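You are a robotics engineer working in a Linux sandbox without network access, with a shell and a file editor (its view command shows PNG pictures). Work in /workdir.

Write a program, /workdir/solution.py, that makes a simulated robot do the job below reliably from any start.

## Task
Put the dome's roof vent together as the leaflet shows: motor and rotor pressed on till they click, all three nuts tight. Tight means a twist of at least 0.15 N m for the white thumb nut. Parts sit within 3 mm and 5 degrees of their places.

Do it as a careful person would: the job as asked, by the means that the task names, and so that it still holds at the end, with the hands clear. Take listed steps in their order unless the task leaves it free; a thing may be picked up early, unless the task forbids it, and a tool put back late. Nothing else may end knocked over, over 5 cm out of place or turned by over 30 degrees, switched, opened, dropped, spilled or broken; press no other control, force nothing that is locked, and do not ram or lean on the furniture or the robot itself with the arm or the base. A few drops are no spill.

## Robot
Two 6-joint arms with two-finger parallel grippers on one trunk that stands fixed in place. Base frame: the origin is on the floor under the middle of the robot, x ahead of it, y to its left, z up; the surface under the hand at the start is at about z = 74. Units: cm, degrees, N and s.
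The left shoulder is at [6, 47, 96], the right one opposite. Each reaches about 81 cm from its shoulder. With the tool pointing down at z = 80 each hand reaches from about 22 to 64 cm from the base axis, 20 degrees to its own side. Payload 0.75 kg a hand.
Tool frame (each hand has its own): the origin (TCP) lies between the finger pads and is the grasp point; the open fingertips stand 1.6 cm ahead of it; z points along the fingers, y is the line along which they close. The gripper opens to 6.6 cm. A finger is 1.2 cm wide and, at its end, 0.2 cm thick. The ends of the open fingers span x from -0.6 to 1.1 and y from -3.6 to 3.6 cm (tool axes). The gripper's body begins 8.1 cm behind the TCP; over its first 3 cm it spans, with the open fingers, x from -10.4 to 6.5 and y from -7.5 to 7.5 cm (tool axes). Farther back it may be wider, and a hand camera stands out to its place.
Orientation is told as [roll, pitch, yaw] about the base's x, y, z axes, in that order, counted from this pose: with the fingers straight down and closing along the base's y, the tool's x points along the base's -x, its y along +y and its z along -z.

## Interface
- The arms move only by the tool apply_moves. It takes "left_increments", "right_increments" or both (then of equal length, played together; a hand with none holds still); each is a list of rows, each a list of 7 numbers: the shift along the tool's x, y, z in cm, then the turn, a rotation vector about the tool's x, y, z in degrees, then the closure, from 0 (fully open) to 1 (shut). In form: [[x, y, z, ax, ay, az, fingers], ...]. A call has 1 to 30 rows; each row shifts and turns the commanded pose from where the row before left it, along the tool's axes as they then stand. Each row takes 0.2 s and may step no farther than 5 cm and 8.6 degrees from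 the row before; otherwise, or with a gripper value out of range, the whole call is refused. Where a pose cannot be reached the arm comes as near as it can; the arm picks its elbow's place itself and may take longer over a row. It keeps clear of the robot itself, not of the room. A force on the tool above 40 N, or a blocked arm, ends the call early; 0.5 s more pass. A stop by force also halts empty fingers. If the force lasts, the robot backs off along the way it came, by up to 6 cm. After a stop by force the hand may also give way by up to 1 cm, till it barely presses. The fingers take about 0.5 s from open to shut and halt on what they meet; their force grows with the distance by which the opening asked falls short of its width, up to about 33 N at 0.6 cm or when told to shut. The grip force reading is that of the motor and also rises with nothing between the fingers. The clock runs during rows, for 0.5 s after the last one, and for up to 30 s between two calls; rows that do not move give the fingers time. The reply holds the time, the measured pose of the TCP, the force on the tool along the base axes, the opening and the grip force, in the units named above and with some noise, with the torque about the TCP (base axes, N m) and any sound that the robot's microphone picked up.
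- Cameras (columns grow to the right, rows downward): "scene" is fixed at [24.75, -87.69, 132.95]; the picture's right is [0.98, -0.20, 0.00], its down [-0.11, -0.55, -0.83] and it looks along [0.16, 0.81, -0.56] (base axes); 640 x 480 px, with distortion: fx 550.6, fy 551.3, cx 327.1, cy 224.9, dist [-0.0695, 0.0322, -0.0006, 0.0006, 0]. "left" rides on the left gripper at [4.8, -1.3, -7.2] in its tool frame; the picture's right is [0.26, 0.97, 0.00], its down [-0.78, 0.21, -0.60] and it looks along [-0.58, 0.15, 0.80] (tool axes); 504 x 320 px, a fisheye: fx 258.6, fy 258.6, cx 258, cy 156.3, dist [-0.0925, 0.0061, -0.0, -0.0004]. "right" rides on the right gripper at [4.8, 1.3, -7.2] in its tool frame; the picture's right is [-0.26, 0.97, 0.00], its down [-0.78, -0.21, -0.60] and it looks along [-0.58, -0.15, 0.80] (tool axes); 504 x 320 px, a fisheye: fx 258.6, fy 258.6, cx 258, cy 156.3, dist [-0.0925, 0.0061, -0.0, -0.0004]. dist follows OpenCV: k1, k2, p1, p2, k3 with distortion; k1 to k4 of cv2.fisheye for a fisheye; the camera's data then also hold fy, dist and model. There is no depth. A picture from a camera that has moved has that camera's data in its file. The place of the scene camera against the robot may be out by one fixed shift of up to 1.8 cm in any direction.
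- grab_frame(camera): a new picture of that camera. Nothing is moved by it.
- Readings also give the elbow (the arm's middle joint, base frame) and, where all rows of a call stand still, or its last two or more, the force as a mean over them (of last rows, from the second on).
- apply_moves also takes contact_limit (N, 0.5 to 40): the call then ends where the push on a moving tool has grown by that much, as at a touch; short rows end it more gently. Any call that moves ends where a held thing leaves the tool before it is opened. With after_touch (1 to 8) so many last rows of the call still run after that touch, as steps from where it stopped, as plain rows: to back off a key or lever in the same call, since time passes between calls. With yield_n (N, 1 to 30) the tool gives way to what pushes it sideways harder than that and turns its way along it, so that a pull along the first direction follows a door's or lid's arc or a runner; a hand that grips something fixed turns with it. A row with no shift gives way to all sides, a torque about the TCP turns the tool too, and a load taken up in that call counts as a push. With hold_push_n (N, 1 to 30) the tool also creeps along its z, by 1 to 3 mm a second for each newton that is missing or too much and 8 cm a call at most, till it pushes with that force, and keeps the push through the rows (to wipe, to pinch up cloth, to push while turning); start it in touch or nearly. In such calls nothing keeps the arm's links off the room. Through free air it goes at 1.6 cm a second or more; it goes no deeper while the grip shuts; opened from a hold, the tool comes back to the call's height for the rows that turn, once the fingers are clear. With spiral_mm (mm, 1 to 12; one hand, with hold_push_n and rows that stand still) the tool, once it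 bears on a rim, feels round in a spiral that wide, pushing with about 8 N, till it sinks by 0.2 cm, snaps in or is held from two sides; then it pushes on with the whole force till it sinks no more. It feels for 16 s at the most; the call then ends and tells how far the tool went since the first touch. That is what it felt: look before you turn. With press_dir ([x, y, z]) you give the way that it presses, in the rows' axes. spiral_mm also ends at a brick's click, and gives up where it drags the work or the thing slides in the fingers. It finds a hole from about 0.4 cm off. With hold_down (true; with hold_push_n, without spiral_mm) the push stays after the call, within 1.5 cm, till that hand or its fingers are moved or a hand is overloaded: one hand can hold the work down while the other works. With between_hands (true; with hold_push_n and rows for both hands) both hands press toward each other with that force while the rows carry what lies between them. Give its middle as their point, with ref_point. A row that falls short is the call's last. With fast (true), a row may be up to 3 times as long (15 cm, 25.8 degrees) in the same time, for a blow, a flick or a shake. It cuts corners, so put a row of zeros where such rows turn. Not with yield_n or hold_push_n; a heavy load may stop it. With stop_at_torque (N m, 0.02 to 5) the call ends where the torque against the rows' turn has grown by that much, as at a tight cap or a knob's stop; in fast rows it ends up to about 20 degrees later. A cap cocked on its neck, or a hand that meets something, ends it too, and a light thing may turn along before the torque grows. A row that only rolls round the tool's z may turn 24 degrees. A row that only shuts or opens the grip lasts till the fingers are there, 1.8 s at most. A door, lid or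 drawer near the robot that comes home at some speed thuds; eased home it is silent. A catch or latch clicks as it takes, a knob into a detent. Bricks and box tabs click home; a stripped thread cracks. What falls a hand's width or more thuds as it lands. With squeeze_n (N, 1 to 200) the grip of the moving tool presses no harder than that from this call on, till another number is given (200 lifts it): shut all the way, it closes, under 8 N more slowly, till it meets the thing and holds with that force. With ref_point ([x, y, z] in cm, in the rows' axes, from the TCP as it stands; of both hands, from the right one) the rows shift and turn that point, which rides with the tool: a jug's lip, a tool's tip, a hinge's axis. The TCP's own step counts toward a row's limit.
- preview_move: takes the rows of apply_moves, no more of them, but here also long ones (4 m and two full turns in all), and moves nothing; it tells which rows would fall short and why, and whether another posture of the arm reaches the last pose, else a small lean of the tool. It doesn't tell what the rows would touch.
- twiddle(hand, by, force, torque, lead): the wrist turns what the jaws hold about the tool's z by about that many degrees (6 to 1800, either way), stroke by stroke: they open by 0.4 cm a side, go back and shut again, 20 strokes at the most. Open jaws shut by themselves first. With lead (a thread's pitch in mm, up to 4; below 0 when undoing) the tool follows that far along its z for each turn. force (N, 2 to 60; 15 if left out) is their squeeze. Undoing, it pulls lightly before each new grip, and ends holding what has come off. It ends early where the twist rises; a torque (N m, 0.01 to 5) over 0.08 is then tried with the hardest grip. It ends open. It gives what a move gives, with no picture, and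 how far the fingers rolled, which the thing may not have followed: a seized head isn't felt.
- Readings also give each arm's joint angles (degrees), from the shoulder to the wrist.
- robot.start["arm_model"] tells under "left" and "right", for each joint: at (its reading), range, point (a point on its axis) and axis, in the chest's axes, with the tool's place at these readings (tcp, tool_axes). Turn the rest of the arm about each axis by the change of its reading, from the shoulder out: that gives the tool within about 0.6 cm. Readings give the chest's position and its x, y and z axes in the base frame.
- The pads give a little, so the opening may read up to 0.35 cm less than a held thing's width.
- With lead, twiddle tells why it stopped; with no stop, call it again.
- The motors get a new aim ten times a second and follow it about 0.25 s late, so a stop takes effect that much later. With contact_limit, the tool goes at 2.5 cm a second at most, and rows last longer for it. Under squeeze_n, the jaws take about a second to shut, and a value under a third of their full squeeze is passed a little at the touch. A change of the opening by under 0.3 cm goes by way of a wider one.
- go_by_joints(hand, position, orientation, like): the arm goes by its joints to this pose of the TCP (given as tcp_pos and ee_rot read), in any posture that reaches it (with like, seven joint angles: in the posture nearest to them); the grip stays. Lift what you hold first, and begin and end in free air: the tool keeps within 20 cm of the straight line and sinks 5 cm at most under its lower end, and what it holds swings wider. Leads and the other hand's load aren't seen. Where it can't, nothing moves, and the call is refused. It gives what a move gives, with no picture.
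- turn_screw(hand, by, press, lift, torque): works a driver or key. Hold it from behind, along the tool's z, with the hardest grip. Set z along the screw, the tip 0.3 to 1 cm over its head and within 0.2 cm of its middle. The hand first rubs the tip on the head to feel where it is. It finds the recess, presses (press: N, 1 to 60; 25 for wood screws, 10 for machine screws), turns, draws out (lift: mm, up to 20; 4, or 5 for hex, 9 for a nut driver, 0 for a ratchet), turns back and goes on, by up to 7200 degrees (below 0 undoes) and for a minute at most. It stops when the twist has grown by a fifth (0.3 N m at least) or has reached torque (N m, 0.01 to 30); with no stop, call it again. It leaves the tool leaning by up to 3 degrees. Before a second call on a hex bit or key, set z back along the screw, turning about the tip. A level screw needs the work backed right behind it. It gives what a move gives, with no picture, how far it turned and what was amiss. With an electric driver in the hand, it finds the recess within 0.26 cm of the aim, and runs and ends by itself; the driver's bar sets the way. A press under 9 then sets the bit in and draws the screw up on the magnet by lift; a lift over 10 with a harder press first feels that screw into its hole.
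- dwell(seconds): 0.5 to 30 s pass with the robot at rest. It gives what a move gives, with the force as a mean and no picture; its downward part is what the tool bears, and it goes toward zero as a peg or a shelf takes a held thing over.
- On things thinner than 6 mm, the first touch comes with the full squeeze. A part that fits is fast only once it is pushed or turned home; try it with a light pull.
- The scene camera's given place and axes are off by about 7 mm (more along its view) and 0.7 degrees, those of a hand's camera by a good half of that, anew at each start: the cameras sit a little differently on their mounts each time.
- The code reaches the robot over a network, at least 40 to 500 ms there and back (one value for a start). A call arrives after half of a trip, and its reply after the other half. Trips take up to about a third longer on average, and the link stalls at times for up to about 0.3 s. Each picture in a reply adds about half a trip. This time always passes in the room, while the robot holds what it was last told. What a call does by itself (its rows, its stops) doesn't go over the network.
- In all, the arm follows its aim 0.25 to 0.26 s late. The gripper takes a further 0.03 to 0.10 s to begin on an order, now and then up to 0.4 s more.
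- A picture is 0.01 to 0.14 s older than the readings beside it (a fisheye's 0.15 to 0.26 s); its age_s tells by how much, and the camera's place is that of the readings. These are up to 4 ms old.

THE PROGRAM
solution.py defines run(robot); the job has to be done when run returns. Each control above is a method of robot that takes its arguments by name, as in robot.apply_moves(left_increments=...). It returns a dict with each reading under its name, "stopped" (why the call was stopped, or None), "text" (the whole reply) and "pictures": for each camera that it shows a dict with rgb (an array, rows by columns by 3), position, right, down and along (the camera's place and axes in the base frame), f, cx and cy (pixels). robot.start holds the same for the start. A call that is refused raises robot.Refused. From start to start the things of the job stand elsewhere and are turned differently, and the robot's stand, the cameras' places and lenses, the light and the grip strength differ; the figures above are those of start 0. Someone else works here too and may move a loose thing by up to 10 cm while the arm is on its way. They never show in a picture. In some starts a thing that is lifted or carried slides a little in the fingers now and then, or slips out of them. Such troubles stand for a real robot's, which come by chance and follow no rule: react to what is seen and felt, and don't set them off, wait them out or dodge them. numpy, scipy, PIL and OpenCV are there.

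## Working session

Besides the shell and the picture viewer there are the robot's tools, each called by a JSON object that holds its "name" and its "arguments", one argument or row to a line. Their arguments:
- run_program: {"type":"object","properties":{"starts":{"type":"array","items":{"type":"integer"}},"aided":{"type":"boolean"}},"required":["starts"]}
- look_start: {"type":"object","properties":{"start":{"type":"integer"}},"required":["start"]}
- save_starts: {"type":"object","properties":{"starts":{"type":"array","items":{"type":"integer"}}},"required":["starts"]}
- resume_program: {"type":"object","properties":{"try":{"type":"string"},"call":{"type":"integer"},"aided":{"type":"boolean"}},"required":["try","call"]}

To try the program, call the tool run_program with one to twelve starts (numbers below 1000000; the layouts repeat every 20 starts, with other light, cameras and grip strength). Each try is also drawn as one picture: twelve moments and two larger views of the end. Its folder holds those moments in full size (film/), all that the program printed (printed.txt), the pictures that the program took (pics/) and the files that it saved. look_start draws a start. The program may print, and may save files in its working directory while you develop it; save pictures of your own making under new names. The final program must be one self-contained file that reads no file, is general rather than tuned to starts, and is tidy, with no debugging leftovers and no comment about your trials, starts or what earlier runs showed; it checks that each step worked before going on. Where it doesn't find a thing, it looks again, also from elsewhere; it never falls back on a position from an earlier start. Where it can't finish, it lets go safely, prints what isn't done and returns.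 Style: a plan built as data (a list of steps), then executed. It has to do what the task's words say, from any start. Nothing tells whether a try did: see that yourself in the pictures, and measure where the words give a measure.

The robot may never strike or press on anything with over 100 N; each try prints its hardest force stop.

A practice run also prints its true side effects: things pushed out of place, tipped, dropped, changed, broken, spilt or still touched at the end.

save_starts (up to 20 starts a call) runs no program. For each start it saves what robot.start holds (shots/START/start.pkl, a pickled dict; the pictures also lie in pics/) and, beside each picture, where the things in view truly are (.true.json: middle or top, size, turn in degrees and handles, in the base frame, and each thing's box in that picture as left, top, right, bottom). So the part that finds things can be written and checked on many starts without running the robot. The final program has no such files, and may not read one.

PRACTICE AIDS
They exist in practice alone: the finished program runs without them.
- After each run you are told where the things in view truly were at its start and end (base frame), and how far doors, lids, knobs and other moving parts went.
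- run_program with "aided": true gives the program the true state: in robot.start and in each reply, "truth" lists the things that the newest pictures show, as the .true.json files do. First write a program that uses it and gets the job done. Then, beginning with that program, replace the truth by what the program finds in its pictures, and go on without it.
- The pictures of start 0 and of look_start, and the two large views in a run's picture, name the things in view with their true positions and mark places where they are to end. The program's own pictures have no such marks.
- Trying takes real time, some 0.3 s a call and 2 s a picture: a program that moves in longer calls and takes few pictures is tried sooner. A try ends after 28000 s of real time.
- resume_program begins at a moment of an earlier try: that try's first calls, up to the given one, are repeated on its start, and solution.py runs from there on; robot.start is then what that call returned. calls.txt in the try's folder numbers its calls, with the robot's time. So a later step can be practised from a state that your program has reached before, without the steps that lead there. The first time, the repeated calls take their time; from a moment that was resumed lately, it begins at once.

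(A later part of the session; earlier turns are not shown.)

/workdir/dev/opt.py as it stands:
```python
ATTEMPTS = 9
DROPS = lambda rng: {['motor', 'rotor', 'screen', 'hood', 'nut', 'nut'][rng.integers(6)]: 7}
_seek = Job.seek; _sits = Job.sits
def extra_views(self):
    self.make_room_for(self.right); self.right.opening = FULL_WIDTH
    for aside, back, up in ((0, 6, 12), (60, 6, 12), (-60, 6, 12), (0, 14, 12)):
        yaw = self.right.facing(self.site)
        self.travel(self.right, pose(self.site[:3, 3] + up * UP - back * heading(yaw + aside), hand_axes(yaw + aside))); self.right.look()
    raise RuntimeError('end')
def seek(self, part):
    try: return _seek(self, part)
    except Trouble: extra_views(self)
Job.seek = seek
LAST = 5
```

```bash
cd /workdir; wc -l src/*.py dev/spy.py dev/drop.py dev/opt.py; cat src/f_job.py
```

```text
  102 src/a_geometry.py
   56 src/b_picture.py
  198 src/c_fit.py
  219 src/d_parts.py
  283 src/e_hand.py
  701 src/f_job.py
  121 dev/spy.py
   20 dev/drop.py
   14 dev/opt.py
 1714 total
# ---------------------------------------------------------------- the job

VIEWS = {  # where each hand looks over the bench from: x, y, height above it, yaw
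    "right": [(29, -22, 26, 15), (28, -6, 23, 30), (28, -36, 22, 15), (40, -30, 24, 15), (40, -10, 22, 30),
              (26, -14, 16, 40), (32, -1, 18, 60), (36, -22, 16, -10)],
    "left": [(28, 8, 24, -15), (40, 12, 20, -20)],
}
RESTS = {"right": (30, -36, 24, 20), "left": (27, 28, 23, -45)}
WORKING_REACH = {"right": 55.5, "left": 77.0}  # from a shoulder to the middle of the vent
THREAD_PITCH, THREAD_TURNS, STROKE = 0.1, 6, 330
# Twists on a nut in N m as read, which takes in the wrist's friction and lies well above what the nut keeps.
SLACK, FIRM, TIGHT = 0.13, 0.24, 0.42


def station(x, y, height, yaw):
    return pose([x, y, TABLE + height], hand_axes(yaw))


def pinch(part, place, yaw, tilt):
    """The tool's pose for gripping a part that stands at place."""
    lean = swing(UP, place[:3, 2]) if lean_of(place) > 5 else np.eye(3)
    fingertips = pose(turn([0, 0, yaw]) @ part.hold, hand_axes(yaw, tilt))
    return pose(place[:3, 3], lean) @ fingertips @ FROM_TIPS


class Job:
    """What is known of the bench, and the moves that put the vent together on it.

    `vent` is the shape of what has been built, `site` its pose and `home` the pose in which it was built;
    `loose` lists the parts that lie about, each with its pose, and `spots` all places where one has been seen.
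    `turned` tells for each stud how far its nut has been turned, and `tight` which ones are done.
    """

    def __init__(self, robot):
        self.right = Hand(robot, "right", [])
        self.left = Hand(robot, "left", self.right.pair)
        self.vent, self.site, self.site_from_left = HOUSING.shape, None, None
        self.wanted, self.loose, self.spots = [HOOD, SCREEN, ROTOR, MOTOR, NUT], [], []
        self.brought, self.turned, self.tight = None, {}, []
        self.home, self.pressing = None, None

    @property
    def topped(self):
        return HOOD not in self.wanted

    # getting about

    def crowding(self, points, margin, but=None):
        """How deep points lie under the tops of the things that stand within margin of them."""
        depth = 0.0
        for part, place in self.loose + [(HOUSING, self.site)] * (self.site is not None):
            near = norm(points[:, :2] - place[:2, 3]) < part.radius + margin
            if near.any() and (but is None or apart(place, but) > part.radius):
                depth = max(depth, place[2, 3] + part.height + margin - points[near, 2].min())
        return depth

    def travel(self, hand, target):
        """Takes a hand to a pose, over whatever stands on the way."""
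        path, bulk = [hand.tool] + between(hand.tool, target, 2.8, 7), hand.bulk(max(hand.width, hand.opening))
        lacks = [max(self.crowding(points, 2.0), TABLE + 4.5 - points[:, 2].min()) for points in (apply(tool, bulk) for tool in path)]
        order = np.arange(len(path))
        lifts = np.max(lacks - 2.0 * np.abs(order - order[:, None]), 1)
        hand.move(*[shifted(tool, lift * UP) for tool, lift in zip(path, lifts)], target)
        if hand.adrift:
            hand.anchor()

    def rest(self, hand):
        if apart(hand.tool, station(*RESTS[hand.side])) > 3:
            self.travel(hand, station(*RESTS[hand.side]))

    def make_room_for(self, hand):
        self.rest(self.left if hand is self.right else self.right)

    # looking for things

    def views(self, hands):
        """Pictures of the bench from one place after another."""
        for hand in hands:
            self.make_room_for(hand)
            if not hand.load:
                hand.opening = FULL_WIDTH
            for view in VIEWS[hand.side]:
                self.travel(hand, station(*view))
                yield hand.look()

    def notice(self, picture):
        """Notes where a picture shows loose parts."""
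        for part in self.wanted:
            for place in (upright(fit.place) for fit in sightings(picture, part)):
                larger = [(kind, where) for kind, where in self.loose + [(HOUSING, self.site)] if kind.radius > part.radius + 2]
                if all(apart(place, where) > kind.radius for kind, where in larger):
                    self.forget(part, place)
                    self.loose.append((part, place))
                    self.spots += [place] * all(apart(place, spot) > 2 for spot in self.spots)

    def forget(self, part, place):
        self.loose = [(kind, where) for kind, where in self.loose
                      if kind is not part or (part is NUT and apart(where, place) > 2.5)]

    def find_vent(self):
        """Finds the housing, with what is on it, and looks at it from close above."""
        if self.site is not None and (self.overlook() or (self.brought is HOOD and not self.topped)):
            return
        vent = replace(HOUSING, shape=WITH_HOOD if self.topped else self.vent)
        for picture in self.views([self.right]):
            spots = [spot - HOOD.seat * UP for spot in hints(picture, HOOD, HOOD.seat, 2)] if self.topped else []
            for fit in sightings(picture, vent, spots):
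                self.site = self.numbered(upright(fit.place))
                if self.overlook():
                    return
        raise Trouble("the housing was not found")

    def numbered(self, site):
        """A pose of the housing, turned by thirds so that each stud keeps its number; at first 0 is the one in front."""
        change = bearing(site[:3, 0]) - (self.front(site) if self.site is None else bearing(self.site[:3, 0]))
        return site @ pose(rotation=turn([0, 0, wrap(change, 120) - change]))

    def front(self, site):
        """The direction, from the vent's middle, that lies towards the right arm and away from the left."""
        return (self.left.facing(site) + self.right.facing(site) - 180) / 2

    def fit_vent(self, sight, spread, reach, pivot=np.zeros(3)):
        """Fits the vent near where it stood; with the hood on, it may have swung about a pivot."""
        fit = track(sight, upright(self.site), spread, reach)
        if self.topped and (fit.score < 0.78 or fit.share("hole") < 0.55):
            swings = (pose(pivot, turn([0, 0, angle])) @ pose(-pivot) for angle in range(-45, 46, 5))
            fit = best(track(sight, upright(self.site) @ swung, spread, reach) for swung in swings)
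        return fit

    def overlook(self):
        """Measures the vent from above and levels the right hand on it; tells whether it was there."""
        hand = self.right
        self.make_room_for(hand)
        yaw = hand.facing(self.site)
        above = (pose(self.site[:3, 3] + 16 * UP - back * heading(yaw), hand_axes(yaw)) for back in range(4, 30))
        self.travel(hand, next(filter(hand.reaches, above)))
        sight = Sight(hand.look(), self.vent)
        fit = self.fit_vent(sight, [2, 2, 1, 3, 3, 4], 40)
        if fit.score > HOUSING.least:
            self.site = hand.level(Fit([sight], fit.place, [2, 2, 1, 3, 3, 4]).place)
        return fit.score > HOUSING.least

    def seek(self, part):
        """Where a part of this kind lies."""
        def known():
            return [place for kind, place in self.loose if kind is part]
        if not known():
            for picture in self.views([self.right, self.left]):
                self.notice(picture)
                if known():
                    break
            else:
                raise Trouble(f"no {part.name} was found")
        return min(known(), key=lambda place: norm(place[:3, 3] - self.right.arm.shoulder))

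    def survey(self):
        self.find_vent()
        for picture in self.views([self.right]):
            self.notice(picture)
            if len(self.loose) >= len(self.wanted) + len(STUDS) - 1:
                break

    # picking up and putting down

    def approach(self, hand, part, place):
        """The cost, yaw and tilt of a hand's best way to grip a part."""
        bulk, ways = hand.bulk(part.opening), [(np.inf, 0, 0)]
        for aside in range(-75, 76, 15):
            yaw = hand.facing(place) + aside
            for tilt in range(0, 50, 2):
                tool = pinch(part, place, yaw, tilt)
                if hand.reaches(tool):
                    crowding = sum(min(self.crowding(apply(tool, bulk), margin, place), 1) for margin in (-0.8, 0, 0.6))
                    ways.append((tilt + 0.05 * abs(aside) + 10 * crowding, yaw, tilt))
                    break
        return min(ways)

    def fetch(self, part):
        """Gets a part into the right hand; one that lies too far off is first put nearer."""
        for _ in range(5):
            place = self.seek(part)
            cost, _, tilt = self.approach(self.right, part, place)
            direct = cost < np.inf and tilt <= part.most_tilt
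            hand = self.right if direct else min(self.right, self.left, key=lambda hand: self.approach(hand, part, place))
            if self.take(hand, part, place):
                if direct:
                    return
                self.put_down(hand)
        raise Trouble(f"the {part.name} was not where it had been seen")

    def take(self, hand, part, place):
        """Grips a part that was seen at a place; tells whether it was still there."""
        cost, yaw, tilt = self.approach(hand, part, place)
        self.forget(part, place)
        if cost == np.inf:
            raise Trouble(f"the {part.name} lies out of reach")
        self.make_room_for(hand)
        hand.opening = FULL_WIDTH
        self.travel(hand, shifted(pinch(part, place, yaw, tilt), turn([0, 0, yaw]) @ [-2, -part.hold[1], 6]))
        picture = hand.look()
        place = next((fit.place for fit in sightings(picture, part, near=[place[:3, 3]]) if apart(fit.place, place) < 3), None)
        if place is None:
            self.notice(picture)
            return False
        self.forget(part, place)
        while tilt < 50 and not hand.reaches(pinch(part, place, yaw, tilt)):
            tilt += 1
        hand.opening = part.opening
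        self.travel(hand, shifted(pinch(part, place, yaw, tilt), 2.2 * UP))
        for lift, within in ((2.2, 0.25), (0, 0.1), (0, 0.1)):
            hand.settle(shifted(pinch(part, place, yaw, tilt), lift * UP), within, 1.5 * within)
            fit = track(Sight(hand.look(), part.shape), place, part.spread(0.6, 0.5), 16, tries=5)
            if fit.score < 0.8 * part.least or apart(fit.place, place) > 1:
                raise Trouble(f"the {part.name} was lost from sight as the hand came down")
            place = fit.place
            miss = hand.miss(pinch(part, place, yaw, tilt))
            if norm(miss[:2]) < 0.2 and abs(miss[2]) < 0.25:
                break
        hand.grip(0)
        if abs(hand.width - part.width) > min(0.35, 0.6 * part.width):
            raise Trouble(f"the fingers did not close on the {part.name}")
        hand.load, hand.grasp = part, inverse(hand.tool) @ place
        self.check_load(hand, hand.look())
        return True

    def check_load(self, hand, picture):
        """Measures how the part sits in the fingers now; gives its pose."""
        part, sight = hand.load, Sight(picture, hand.load.shape, covers=[(HOUSING.shape, self.site)])
        fit = Fit([sight], hand.tool @ hand.grasp, part.spread(0.15, 1), (4, 3, 2, 2))
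        slid = track(sight, hand.tool @ hand.grasp, part.spread(0.6, 6), 24, (10, 7, 5, 3, 2, 2), 12 if part is SCREEN else 1)
        if slid.score > fit.score + 0.08 and (slid.score > 0.6 or fit.score < 0.4):
            fit = slid
        if fit.score < 0.4:
            raise Trouble(f"the {part.name} was not seen to sit well in the fingers")
        hand.grasp = inverse(hand.tool) @ fit.place
        return fit.place

    def holding_at(self, hand, position, yaw):
        """The tool's pose, turned to yaw, in which its load stands upright at a position."""
        axes = hand.grasp[:3, :3].T
        return pose(position, turn([0, 0, yaw + 90 - bearing(axes[:, 1])])) @ inverse(hand.grasp)

    def put_down(self, hand):
        """Stands the held part on a free spot that the right hand reaches well."""
        part, bulk = hand.load, hand.bulk(hand.load.opening)

        def cost(place):
            tool = self.holding_at(hand, place[:3, 3], hand.facing(place))
            again = shifted(pinch(part, place, self.right.facing(place), part.most_tilt), 2 * heading(self.right.facing(place)))
            crowding = sum(min(self.crowding(apply(tool, bulk), margin), 1) for margin in (-0.8, 0, 1, 2))
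            awkward = not hand.reaches(tool) or hand.arm.solve(tool, hand.joints)[4] < 25
            return 1000 * awkward + 100 * (not self.right.reaches(again)) + 50 * crowding + apart(place, hand.tool)
        spots = [spot[:2, 3] for spot in self.spots]
        place = min((pose([*(one + share * (other - one)), TABLE]) for one in spots for other in spots for share in (0.25, 0.5)), key=cost)
        tool = self.holding_at(hand, place[:3, 3], hand.facing(place))
        self.travel(hand, shifted(tool, 2 * UP))
        hand.settle(shifted(tool, 1.0 * UP), 0.3, 0.3)
        self.touch_down(hand)
        place = upright(hand.tool @ hand.grasp)
        self.let_go(hand, 5)
        self.loose.append((part, place))

    def touch_down(self, hand):
        """Lowers a hand until something bears it."""
        for _ in range(8):
            before = hand.tool[2, 3]
            hand.bear(7)
            if before - hand.tool[2, 3] < 0.15:
                return

    def let_go(self, hand, lift):
        """Opens the fingers a little where they are, and draws them off."""
        hand.bear(0)
        hand.grip(min(hand.width + 1.4, FULL_WIDTH))
        hand.move(shifted(hand.tool, 2 * UP), shifted(hand.tool, lift * UP), step=1.5)

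    def draw_nearer(self):
        """Slides the vent by its nearest stud if it stands too far from an arm to be worked on."""
        hand = self.right

        def at(stud):
            place = upright(self.site @ pose(stud + (NUT.seat - 0.35) * UP))
            return pinch(NUT, place, hand.facing(place), 0)
        for _ in range(3):
            way = np.zeros(3)
            for arm in hand.pair * 3:
                out = (self.site[:3, 3] + way - arm.arm.shoulder) * [1, 1, 0]
                way -= max(norm(out) - WORKING_REACH[arm.side], 0) * unit(out)
            if norm(way) < 2:
                return
            near = min(STUDS, key=lambda stud: hand.overreach(at(stud)))
            self.make_room_for(hand)
            hand.opening = NUT.opening
            self.travel(hand, shifted(at(near), 3 * UP))
            self.see_vent(hand.look())
            hand.settle(at(near), 0.15)
            hand.grip(0)
            hand.move(shifted(hand.tool, way + 0.15 * UP), step=0.3, free=False)
< truncated lines 310-383 >
...      target = self.over(aim, part.entry - depth - 0.25, yaw)
            hand.trim(target, hand.miss(target)[2], free=False)
            sits = self.gauge()
            if sits[2, 3] < part.entry - 0.5 * depth and norm(sits[:2, 3] - spot[:2]) < 0.25:
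                hand.caught = True
                return
            hand.move(self.over(spot, part.entry + 1.0, yaw), step=1)
        raise Trouble(f"the {part.name} did not go in")

    def between_studs(self):
        """The right hand's yaw at which its fingers open between the studs."""
        facing = self.right.facing(self.site)
        return facing + wrap(bearing(self.site[:3, 0]) + 30 - facing, 120)

    def sits(self, part):
        """Looks for a part on the middle of the vent; gives its pose in the vent's frame, or None."""
        if part is HOOD:
            self.stand_by()
            return self.side_view(pose(HOOD.seat * UP))
        hand, yaw = self.right, self.between_studs()
        hand.opening = FULL_WIDTH
        self.travel(hand, pose(self.site[:3, 3] + 12 * UP - 1.5 * heading(yaw), hand_axes(yaw)))
        picture = hand.look()
        self.see_vent(picture, (part, self.site @ pose(part.seat * UP)))
        sight = Sight(picture, part.shape, covers=[(HOUSING.shape, self.site)])
        seats = spun(self.site @ pose(part.seat * UP), part.period)
        fit = best(Fit([sight], seat, [0.02, 0.02, 0.1, 0.3, 0.3, 10 if part.period else 0.1], (4, 3, 2, 2)) for seat in seats)
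        if fit.score < 0.5:
            fit = recognise(sight, apply(self.site, part.entry * UP), part.period)
        return inverse(self.site) @ fit.place if fit.score > 0.5 else None

    def press_home(self, top):
        """Presses on the middle of the vent with the fingertips till it clicks."""
        hand, yaw = self.right, self.between_studs()

        def fingertips(z):
            return pose(apply(self.site, z * UP), hand_axes(yaw)) @ FROM_TIPS
        hand.opening = 1.1
        hand.settle(fingertips(top + 1.6), 0.15, 0.3)
        hand.settle(fingertips(top + 0.6), 0.08)
        hand.trim(fingertips(top), hand.miss(fingertips(top))[2], free=False)
        self.bear_till_click()
        hand.move(hand.tool, shifted(hand.tool, 4 * UP), step=1.5)

    def bear_till_click(self):
        for force in (8, 12, 16, 20, 24, 28):
            if self.right.clicks <= 0 and self.right.force[2] < 32:
                self.right.bear(force)

    def set_on(self, part):
        """Brings a part to the middle of the vent, pushes it down into place and lets go."""
        hand = self.right
        if not hand.load:
            self.draw_nearer()
            self.fetch(part)
        yaw = hand.facing(self.site) + 25 if part is HOOD else self.between_studs()
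        self.brought, hand.clicks = part, 0
        self.travel(hand, self.over(np.zeros(3), STUD_TOP + 2, yaw))
        if part is HOOD:
            self.stand_by()
        self.insert(np.zeros(3), yaw, 0.25 if part is MOTOR else 0.6)
        self.touch_down(hand)
        if part is MOTOR:
            self.bear_till_click()
        self.let_go(hand, 5)

    def mount(self, part, top, built):
        """Puts a part on the middle of the vent; one with a top to press on is pressed till it clicks."""
        def centred():
            return sits is not None and norm(sits[:2, 3]) < 0.3 and lean_of(sits) < 4 and sits[2, 3] < part.entry - 0.2
        sits = self.sits(part) if self.brought is part else None
        if not centred():
            if sits is not None:
                self.take(self.right, part, self.site @ sits)
            self.set_on(part)
            sits = self.sits(part)
        if top and centred() and self.right.clicks <= 0:
            self.press_home(sits[2, 3] + top)
            sits = self.sits(part)
        if not centred() or abs(sits[2, 3] - part.seat) > 0.35:
            raise Trouble(f"the {part.name} was not seen in its seat")
        if top and self.right.clicks <= 0:
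            raise Trouble(f"the {part.name} did not click")
        self.vent, self.home = built, self.site
        self.wanted.remove(part)

    # nuts

    def stroke_start(self, stud):
        """The hand's yaw over a stud from which the wrist can roll farthest clockwise."""
        return self.right.facing(self.site @ pose(STUDS[stud])) + STROKE / 2

    def nut_place(self, stud):
        """Where the nut on a stud should be after the turns it has had."""
        height = NUT.seat + THREAD_PITCH * max(THREAD_TURNS - self.turned[stud] / 360, 0)
        return upright(self.site @ pose(STUDS[stud] + height * UP))

    def see_nut(self, stud):
        """Measures the vent; gives the pose, in its frame, of the nut on this stud, or None."""
        picture = self.right.look()
        self.see_vent(picture, (NUT, self.nut_place(stud)), pivot=STUDS[stud])
        fit = track(Sight(picture, NUT.shape), self.nut_place(stud), [0.03, 0.03, 0.3, 1, 1, 0.1], 4)
        return inverse(self.site) @ fit.place if fit.score > 0.4 else None

    def find_nut(self, stud):
        """Brings the empty hand over a stud; gives the pose, in the vent's frame, of the nut on it, or None."""
        hand = self.right
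        hand.opening = NUT.opening
        self.travel(hand, shifted(pinch(NUT, self.nut_place(stud), self.stroke_start(stud) - STROKE / 2, 0), 3 * UP))
        return self.see_nut(stud)

    def start_nut(self, stud):
        """Sets a nut on a stud, unless one is there, and gives it its first turn; ends with a fresh grip on it."""
        hand = self.right
        self.present(stud)
        if stud not in self.turned or self.find_nut(stud) is None:
            self.fetch(NUT)
            self.travel(hand, self.over(STUDS[stud], STUD_TOP + 3, self.stroke_start(stud) - STROKE / 2))
            hand.roll(-STROKE / 2 - hand.joints[5])
            self.turned[stud] = 0
            self.insert(STUDS[stud], self.stroke_start(stud), 0.28)
            self.stroke(stud)
        self.grip_nut(stud)

    def hold_down(self, stud):
        """Holds the vent to the bench with the left fingertips, across the hood from a stud and clear of the right hand."""
        hand = self.left
        if self.pressing is not None:
            if hand.command is not self.pressing:
                hand.send(between(hand.command, self.pressing, 0.5, 2)[:-1] + [self.pressing])
            return
        if self.sits(HOOD) is None:
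            raise Trouble("the vent was not seen from the side")
        across = unit(self.site[:3, :3] @ STUDS[stud])
        spot = self.site_from_left[:3, 3] - 5.7 * heading(bearing(across)) + (NUT.seat + 0.7) * UP
        yaws = np.linspace(bearing(across), bearing(spot - hand.arm.shoulder), 20)
        tool = min((pose(spot, hand_axes(yaw, 64)) @ FROM_TIPS for yaw in yaws), key=lambda tool: max(hand.overreach(tool), -1))
        if not hand.reaches(tool):
            raise Trouble("the vent stands out of the left hand's reach")
        hand.opening = 0
        self.travel(hand, shifted(tool, 4 * UP))
        hand.settle(shifted(tool, 1.2 * UP), 0.4, 0.4)
        wrist = pose(-WRIST_LENGTH * UP)
        for nod in range(3, 13, 2):
            target = tool @ wrist @ pose(rotation=turn([0, nod, 0])) @ inverse(wrist)
            hand.move(target, step=0.4, free=False)
            if hand.miss(target)[2] < -1.5:
                self.pressing = hand.command
                return
        raise Trouble("the left fingertips did not come to rest on the hood")

    def lift_off(self):
        """Takes the left fingertips off the hood."""
        if self.pressing is not None:
            self.pressing = None
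            self.left.move(shifted(self.left.tool, 4 * UP), step=1)

    def clasp(self, part, place):
        """Shuts the right hand on a part that sits on the vent."""
        hand = self.right
        hand.grip(0)
        if abs(hand.width - part.width) > 0.3:
            raise Trouble(f"the fingers did not close on the {part.name}")
        hand.load, hand.grasp, hand.caught = part, inverse(hand.tool) @ place, True
        hand.grasp[1, 3] = 0

    def grip_nut(self, stud):
        """Takes a fresh grip on the nut on a stud, with the wrist rolled back; gives the height at which the nut was seen."""
        hand = self.right
        if hand.load:
            hand.bear(0)
            hand.grip(NUT.opening)
        elif apart(hand.tool, self.nut_place(stud)) > 2:
            self.find_nut(stud)
        hand.roll(-STROKE / 2 - hand.joints[5])
        for _ in range(4):
            nut = self.see_nut(stud)
            if nut is None:
                raise Trouble("the nut was not seen on its stud")
            target = pinch(NUT, self.nut_place(stud), self.stroke_start(stud), 0)
            far = norm(hand.miss(target)[:3]) > 0.7
            hand.settle(target, 0.15, 0.2)
            if not far:
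                break
        self.clasp(NUT, self.nut_place(stud))
        return nut[2, 3]

    def stroke(self, stud):
        """Turns the held nut as far as the wrist goes, slowly near the thread's end; tells whether it ran freely."""
        hand, first, turns = self.right, self.right.joints[5], self.turned[stud] / 360
        hand.bear(2 if 0.5 < turns < THREAD_TURNS + 1 else 7)
        free = hand.roll(STROKE / 2 - first, 23.5 if turns < THREAD_TURNS - 1.2 else 10, stop_at_torque=FIRM)
        self.turned[stud] += hand.joints[5] - first
        return free and hand.twist < SLACK

    def wring(self, stud):
        """Turns the held nut on slowly, as far as one grip keeps its hold; gives the highest twist that it stood."""
        hand, twists = self.right, [0.0]
        hand.bear(4)
        while len(twists) <= 4 and twists[-1] < TIGHT:
            hand.roll(14, 1.5)
            self.turned[stud] += 14
            twists.append(hand.twist)
        return max(twists)

    def tighten(self, stud):
        """Screws a nut down till it has stood a firm twist in three grips, or in two if one reached the full measure."""
        if not self.right.load:
            self.start_nut(stud)
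        free, proofs, heights = True, 0, []
        for _ in range(THREAD_TURNS + 12):
            if self.pressing is not None or not free or self.turned[stud] / 360 > THREAD_TURNS - 1.6:
                self.hold_down(stud)
            twist = 0.0 if free else self.wring(stud)
            proofs += (twist > FIRM) + (twist > TIGHT)
            free = twist < SLACK and self.stroke(stud)
            heights.append(self.grip_nut(stud))
            if proofs >= 3 and min(heights[-3:]) < NUT.seat + 0.25:
                self.tight.append(stud)
                self.vent = self.vent.carrying(NUT.shape, STUDS[stud] + NUT.seat * UP)
                return
            self.present(stud, 2)
            if not self.right.load:
                self.grip_nut(stud)
        raise Trouble("the nut did not come tight on the hood")

    def present(self, stud, leeway=1.5):
        """Turns a stud to the front, where the right hand works on it while the left holds the vent."""
        self.place_vent(self.front(self.home) - bearing(STUDS[stud]), leeway)

    def restore(self):
        self.place_vent(bearing(self.home[:3, 0]), 0.7)

    def place_vent(self, yaw, leeway):
        """Turns and slides the vent by the hood's knob till it stands at home with this yaw."""
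        hand = self.right

        def knob(lift):
            place = upright(self.site @ pose((HOOD.seat + lift) * UP))
            return pinch(HOOD, place, hand.facing(place) - spin / 2, 0)
        for _ in range(4):
            spin = wrap(yaw - bearing(self.site[:3, 0]))
            if abs(spin) < 20 * leeway and apart(self.site, self.home) < 1.5 + leeway:
                return
            self.lift_off()
            if hand.load:
                self.let_go(hand, 3)
            self.make_room_for(hand)
            self.draw_nearer()
            hand.roll(spin / 2 - hand.joints[5])
            hand.opening = FULL_WIDTH
            self.travel(hand, knob(3))
            for lift in (2, 0):
                self.see_vent(hand.look())
                hand.settle(knob(lift), 0.2, 0.2)
            self.clasp(HOOD, self.site @ pose(HOOD.seat * UP))
            hand.bear(0)
            hand.roll(-spin, 8)
            if apart(self.site, self.home) > 1.2:
                hand.move(shifted(hand.tool, gap(self.home, self.site)[:3] * [1, 1, 0]), step=0.4, free=False)
            self.site = upright(hand.tool @ hand.grasp) @ pose(-HOOD.seat * UP)
            self.let_go(hand, 4)
            self.find_vent()
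        raise Trouble("the vent did not turn with the hand")

    # when things go wrong

    def recover(self):
        """Leaves both hands empty and above everything; a load that does not come along freely is let go of."""
        self.lift_off()
        for hand in (self.left, self.right):
            if hand.load and not hand.caught:
                hand.caught = True
                hand.move(shifted(hand.tool, 3 * UP), step=0.5)
            elif hand.load or hand.tool[2, 3] < TABLE + 12:
                self.let_go(hand, 5)
        for hand in (self.left, self.right):
            if abs(hand.joints[5]) > 90:
                self.make_room_for(hand)
                hand.roll(-hand.joints[5])
            if hand.load:
                self.make_room_for(hand)
                self.put_down(hand)

    def withdraw(self):
        self.recover()
        self.rest(self.left)
        self.rest(self.right)


PLAN = [
    ("find the housing and the parts", Job.survey, ()),
    ("press the motor into its cup till it clicks", Job.mount, (MOTOR, MOTOR_TOP, WITH_MOTOR)),
    ("press the rotor onto the shaft till it clicks", Job.mount, (ROTOR, HUB_TOP, WITH_ROTOR)),
    ("set the screen on its ledge", Job.mount, (SCREEN, None, WITH_SCREEN)),
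    ("set the hood on the studs", Job.mount, (HOOD, None, WITH_HOOD)),
    ("start the first nut", Job.start_nut, (0,)),
    ("tighten the first nut", Job.tighten, (0,)),
    ("start the second nut", Job.start_nut, (1,)),
    ("tighten the second nut", Job.tighten, (1,)),
    ("start the third nut", Job.start_nut, (2,)),
    ("tighten the third nut", Job.tighten, (2,)),
    ("turn the vent back to how it stood", Job.restore, ()),
    ("take the hands clear", Job.withdraw, ()),
]
ATTEMPTS = 6


def carry_out(job, name, action, arguments):
    """Tries a step until it has worked; tells whether it did."""
    for attempt in range(ATTEMPTS):
        try:
            if attempt:
                job.recover()
                job.find_vent()
            action(job, *arguments)
            return True
        except Trouble as trouble:
            print(f"{name}: {trouble}")
    return False


def run(robot):
    job = Job(robot)
    for index, step in enumerate(PLAN):
        if not carry_out(job, *step):
            print("Not done: " + "; ".join(name for name, _, _ in PLAN[index:]))
            carry_out(job, *PLAN[-1])
            return
    print("The vent is put together.")
```

```bash
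cd /workdir; cat src/d_parts.py
```

```text
# ---------------------------------------------------------------- the parts (cm, origin under the middle)

FLANGE_TOP, CUP_FLOOR, CUP_TOP, LEDGE, RIM_TOP, POST_TOP, STUD_TOP = 0.7, 0.8, 1.7, 3.4, 4.2, 6.24, 7.5
MOTOR_TOP, SHAFT_TOP, HUB_TOP, SCREEN_TOP, PLATE_TOP, KNOB_TOP, NUT_TOP = 2.43, 3.5, 1.93, 2.73, 0.38, 2.02, 1.65
STUDS = [6.8 * heading(angle) for angle in (0, 120, 240)]


def housing_shape():
    shape = Shape().ring(8.21, FLANGE_TOP, 1, count=96, name="flange").ring(5.61, LEDGE, 1, side=1)
    shape.ring(4.757, RIM_TOP, -1, count=72).ring(5.057, RIM_TOP, 1, count=72)
    shape.ring(2.018, CUP_TOP, 1, count=36, name="cup").ring(1.56, CUP_TOP, -1, side=-1, count=24)
    shape.solid(4.79, 5.03, 0, RIM_TOP).solid(4.8, 5.6, LEDGE - 0.3, LEDGE).solid(1.68, 1.95, 0, CUP_TOP)
    for stud in STUDS:
        shape.wall(0.703, 1.2, POST_TOP - 0.5, at=stud, count=10, name="post")
        shape.ring(0.66, POST_TOP, 1, at=stud, count=14, name="post")
        shape.solid(0, 0.68, 0, POST_TOP, stud).solid(0, 0.25, 0, STUD_TOP, stud)
        for side in (1, -1):
            offset = 0.31 * side * np.cross(UP, unit(stud)) + 0.67 * UP
            shape.line(2.3 * unit(stud) + offset, 4.4 * unit(stud) + offset, -side, name="spoke")
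    return shape


def motor_shape():
    shape = Shape().ring(1.49, MOTOR_TOP, name="top").ring(1.535, 0, side=1, count=24)
    shape.ring(1.6, 2.02, side=1, name="band").ring(1.6, 1.235, side=1, name="band")
    return shape.wall(1.6, 0.4, 2.0).solid(0, 1.45, 0, MOTOR_TOP).solid(0, 0.17, 0, SHAFT_TOP)


def rotor_shape():
    shape = Shape().ring(1.187, HUB_TOP, count=32, name="hub").solid(0, 1.15, 0, HUB_TOP)
    for angle in range(0, 360, 72):
        root_low, tip_low, tip_high, root_high = np.array(
            [[2, -1.19, 0.19], [4.067, -1.666, 0.18], [4.067, 1.666, 0.87], [2, 1.19, 0.84]]) @ turn([0, 0, angle]).T
        shape.line(root_low, tip_low).line(tip_low, tip_high, count=7).line(tip_high, root_high)
    return shape


def screen_shape():
    inner, outer, foot = 5.18, 5.557, 0.06
    shape = Shape().ring(outer, SCREEN_TOP, count=96).ring(inner, SCREEN_TOP, count=96)
    shape.ring(outer, foot, -1, side=1, count=96).ring(inner, foot, 1, side=-1, count=96)
    return shape.solid(inner, outer, foot, SCREEN_TOP)


def hood_shape():
    shape = Shape().ring(8.215, PLATE_TOP, 1, count=96, name="plate").ring(2.08, KNOB_TOP, -1)
    shape.solid(0, 2.66, 0, KNOB_TOP).solid(0, 8.2, 0, PLATE_TOP)
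    for angle in range(0, 360, 30):
        for radius, half, shade, count in ((5.475, 1.1, -1, 4), (3.03, 0.5, 1, 2)):
            middle, across = radius * heading(angle) + 0.435 * UP, half * heading(angle + 90)
            shape.line(middle - across, middle + across, shade, count)
        for side in (1, -1):
            along, offset = heading(angle + 15), 0.1 * side * heading(angle + 105) + 0.435 * UP
            shape.line(3.4 * along + offset, 5.4 * along + offset, -side, count=3)
    for stud in STUDS:
        shape.ring(0.33, PLATE_TOP, -1, at=stud, count=12, name="hole")
    return shape


def nut_shape():
    shape = Shape().ring(1.258, NUT_TOP).ring(0.319, NUT_TOP, -1, count=16, name="hole")
    return shape.ring(1.258, 0.7, side=1, count=32).solid(0, 1.25, 0.7, NUT_TOP).solid(0, 0.7, 0, 0.7)


@dataclass(eq=False)
class Part:
    """A kind of part: its looks, how it is held and where it goes on the housing."""
    name: str
    shape: Shape
    radius: float
    height: float
    mark: tuple            # the ring by which it is spotted: radius, z, blur, colour weights, sidedness, contrast
    least: float           # the lowest score of a fit that counts as seeing it
    period: float = 0.0    # the turn after which it looks the same, 0 if it is round
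    opening: float = 6.6   # of the fingers as they come down on it
    width: float = 0.0     # of the fingers when they hold it
    hold: tuple = (0, 0, 0)  # where the fingertips go: ahead of, left of and above its origin
    most_tilt: float = 0.0  # of the hand that fits it
    entry: float = 0.0     # height at which it first meets what it goes on
    seat: float = 0.0      # height at which it belongs
    cover: Shape = None    # what it hides of other things, if that is more than its shape does

    def __post_init__(self):
        self.cover = self.cover or self.shape

    def spread(self, shift, angle):
        """The likely error of its pose, for a fit."""
        return [shift, shift, shift, angle, angle, 2 * angle if self.period else 0.1]


LIGHT, ORANGE = np.ones(3) / 3, np.array([1.0, 0.0, -1.0])
HOUSING = Part("housing", housing_shape(), 8.2, 8.3, (8.2, 0.7, 0.2, LIGHT, 1, 0.03), 0.56, 120)
MOTOR = Part("motor", motor_shape(), 1.6, SHAFT_TOP, (1.5, 2.4, 0.12, LIGHT, 2, 0.015), 0.6,
             opening=5.5, width=3.06, hold=(0.0, 0, 1.3), most_tilt=8, entry=CUP_TOP, seat=CUP_FLOOR)
ROTOR = Part("rotor", rotor_shape(), 4.4, HUB_TOP, (4.2, 0.5, 0.9, ORANGE, 1, 0.15), 0.6, 72,
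             opening=5.0, width=2.24, hold=(0.0, 0, 1.15), most_tilt=8, entry=CUP_FLOOR + SHAFT_TOP, seat=3.3,
             cover=Shape().solid(0, 4.3, 0.2, 0.8).solid(0, 1.2, 0, HUB_TOP))
SCREEN = Part("screen", screen_shape(), 5.6, SCREEN_TOP, (5.4, 1.4, 0.3, LIGHT, 2, 0.03), 0.64,
              opening=3.0, width=0.32, hold=(0.0, -5.37, 1.4), most_tilt=8, entry=RIM_TOP, seat=LEDGE)
HOOD = Part("hood", hood_shape(), 8.2, KNOB_TOP, (5.5, 0.44, 0.3, -ORANGE, 1, 0.05), 0.55, 120,
            opening=6.6, width=5.25, hold=(0.2, 0, 0.85), most_tilt=38, entry=STUD_TOP, seat=POST_TOP)
NUT = Part("nut", nut_shape(), 1.3, NUT_TOP, (1.26, 1.65, 0.12, LIGHT, 1, 0.03), 0.72,
           opening=4.5, width=2.33, hold=(-0.1, 0, 0.6), most_tilt=2, entry=STUD_TOP, seat=POST_TOP + PLATE_TOP)

WITH_MOTOR = HOUSING.shape.carrying(MOTOR.shape, MOTOR.seat * UP)
WITH_ROTOR = HOUSING.shape.carrying(ROTOR.cover, ROTOR.seat * UP)
WITH_SCREEN = WITH_ROTOR.carrying(SCREEN.shape, SCREEN.seat * UP)
WITH_HOOD = WITH_SCREEN.carrying(HOOD.shape, HOOD.seat * UP)


# ---------------------------------------------------------------- finding parts

TABLE = 74.0
CELL = 0.2
CLEAR = 0.87  # a score that leaves no doubt
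SCATTER = np.vstack([np.zeros(6), np.random.default_rng(0).normal(size=(63, 6))])
BENCH = np.stack(np.meshgrid(np.arange(18, 68, CELL), np.arange(-54, 26, CELL), [TABLE]), -1)[:, :, 0]
WORKTOP = (BENCH[..., 0] < 60) & (BENCH[..., 1] > -48)  # the part of it in front of the leaflet and the other things


def hints(picture, part, lift, count):
    """The spots on the bench, or lift above it, where the picture looks most like the part's ring."""
    radius, z, blur, tint, sidedness, faint = part.mark
    pixels = picture.project(apply(inverse(picture.camera), BENCH + (lift + z) * UP))
    flat = cv2.GaussianBlur(np.log(sample(picture.smooth, pixels) + 25) @ tint, (0, 0), blur / CELL)
    along_y, along_x = np.gradient(flat * blur / CELL)
    slope = along_x + 1j * along_y
    field = (slope / np.hypot(np.abs(slope), faint)) ** sidedness * picture.shows(pixels)
    steps = CELL * np.arange(-int(1.5 * radius / CELL), int(1.5 * radius / CELL) + 1)
    inward = -steps - 1j * steps[:, None]
    ring = np.exp(-0.5 * ((np.abs(inward) - radius) / (0.08 + 0.025 * radius)) ** 2)
    kernel = ring * np.exp(1j * sidedness * np.angle(inward)) / ring.sum()
    score = sum(cv2.filter2D(half(field), -1, half(kernel), borderType=cv2.BORDER_CONSTANT) for half in (np.real, np.imag))
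    score, spots = score * WORKTOP, []
    while len(spots) < count and score.max() > 0.25:
        spots.append(BENCH[np.unravel_index(score.argmax(), score.shape)])
        score[norm(BENCH - spots[-1]) < max(2.0, 0.5 * radius)] = 0
    return [spot + lift * UP for spot in spots]


def best(fits):
    """The best of some fits; holes count extra, as they alone tell the hood's like-looking turns apart."""
    return max(fits, key=lambda fit: fit.score + 0.3 * fit.share("hole"))


def spun(place, period):
    """A pose turned in small steps through all the ways that look different."""
    return [place @ pose(rotation=turn([0, 0, yaw])) for yaw in np.arange(-period / 2, period / 2, 5)] or [place]


def track(sight, guess, spread, reach, reaches=(6, 4, 3, 2, 2), tries=1):
    """The best fit within reach pixels of a guess; while that is poor, more starts are tried all over the spread."""
    fits = []
    for draw in SCATTER[:tries] * spread:
        start = guess @ pose(draw[:3], turn(draw[3:]))
        fits += [Fit([sight], place, spread, reaches, guess) for place in (start, sweep(sight, start, reach)[1])]
        if best(fits).score > CLEAR:
            break
    return best(fits)


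def recognise(sight, spot, period):
    """The best fit of an upright shape near a spot, whichever way it is turned."""
    eye = sight.camera[:3, 3]

    def centred(place, reach):
        score, place = sweep(sight, place, reach)
        ray = place[:3, 3] - eye
        return score, shifted(place, ray * (spot[2] - place[2, 3]) / min(ray[2], -1))
    _, middle = centred(pose(spot), 12)
    if period:
        turned = (centred(place, 4) for place in spun(pose(spot), period) + spun(middle, period))
        starts = [place for _, place in sorted(turned, key=lambda found: -found[0])[:8]]
    else:
        starts = [pose(spot), middle] + [shifted(middle, 0.011 * norm(spot - eye) * heading(way)) for way in range(0, 360, 60)]
    return best(Fit([sight], start, [2, 2, 0.3, 0.7, 0.7, 10 if period else 0.1]) for start in starts)


def tinges(sight, place, radius, z, angles=range(0, 360, 15)):
    """The colours, as logarithms, round a ring about a part's axis."""
    points = apply(inverse(sight.camera) @ place, [radius * heading(angle) + z * UP for angle in angles])
    return np.log(sample(sight.picture.smooth, sight.picture.project(points)) + 25)


def convincing(sight, part, fit):
    """Whether a fit shows the part itself and not something like it."""
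    def tinge(radius, z):
        return np.median(tinges(sight, fit.place, radius, z), 0)
    eye = apply(inverse(fit.place), sight.camera[:3, 3])
    if fit.score < part.least or norm(eye) > 52 or fit.count < min(0.5 * sight.shape.outline(eye)[-1].sum(), 70):
        return False
    if part is MOTOR:
        top = tinges(sight, fit.place, 1.05, MOTOR_TOP)
        band = tinges(sight, fit.place, 1.6, 1.63, bearing(eye) + np.linspace(-35, 35, 9))
        plain = np.abs(top - np.roll(top, 2, 0)).mean()
        blue = np.median((tinge(2.6, 0) - band) @ ORANGE) > 0.25 and np.median((top.mean(0) - band) @ ORANGE) > 0.2
        return abs(top.mean(0) @ ORANGE) < 0.4 and (plain < 0.2 if blue else plain < 0.11 and fit.share("top") > 0.6)
    if part is ROTOR:
        return (tinge(0.7, HUB_TOP) - tinge(5.5, 0)) @ ORANGE > 0.15
    if part is SCREEN:
        wall = tinge(5.37, SCREEN_TOP / 2)
        return (tinge(7.5, 0) - wall) @ LIGHT > 0.03 and (tinge(3.3, 0) - wall) @ LIGHT > -0.1
    if part is NUT:
        return fit.share("hole") > 0.6 and (tinge(0.8, NUT_TOP) - tinge(0, NUT_TOP)) @ LIGHT > 0.12
    return True


def sightings(picture, part, near=()):
    """Fits of all parts of a kind that stand upright in a picture, the clearest first."""
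    sight, found = Sight(picture, part.shape), []
    fits = [recognise(sight, spot, part.period) for spot in [*near, *hints(picture, part, 0, 10 if part.radius < 2 else 3)]]
    if part.radius > 5:
        fits = [track(sight, fit.place, part.spread(0.5, 2), 8, tries=8) for fit in fits if fit.score > 0.45]
    for fit in sorted(fits, key=lambda fit: -fit.score):
        if convincing(sight, part, fit) and all(apart(fit.place, other.place) > 2 for other in found):
            found.append(fit)
    return found if part is NUT else found[:1]
```

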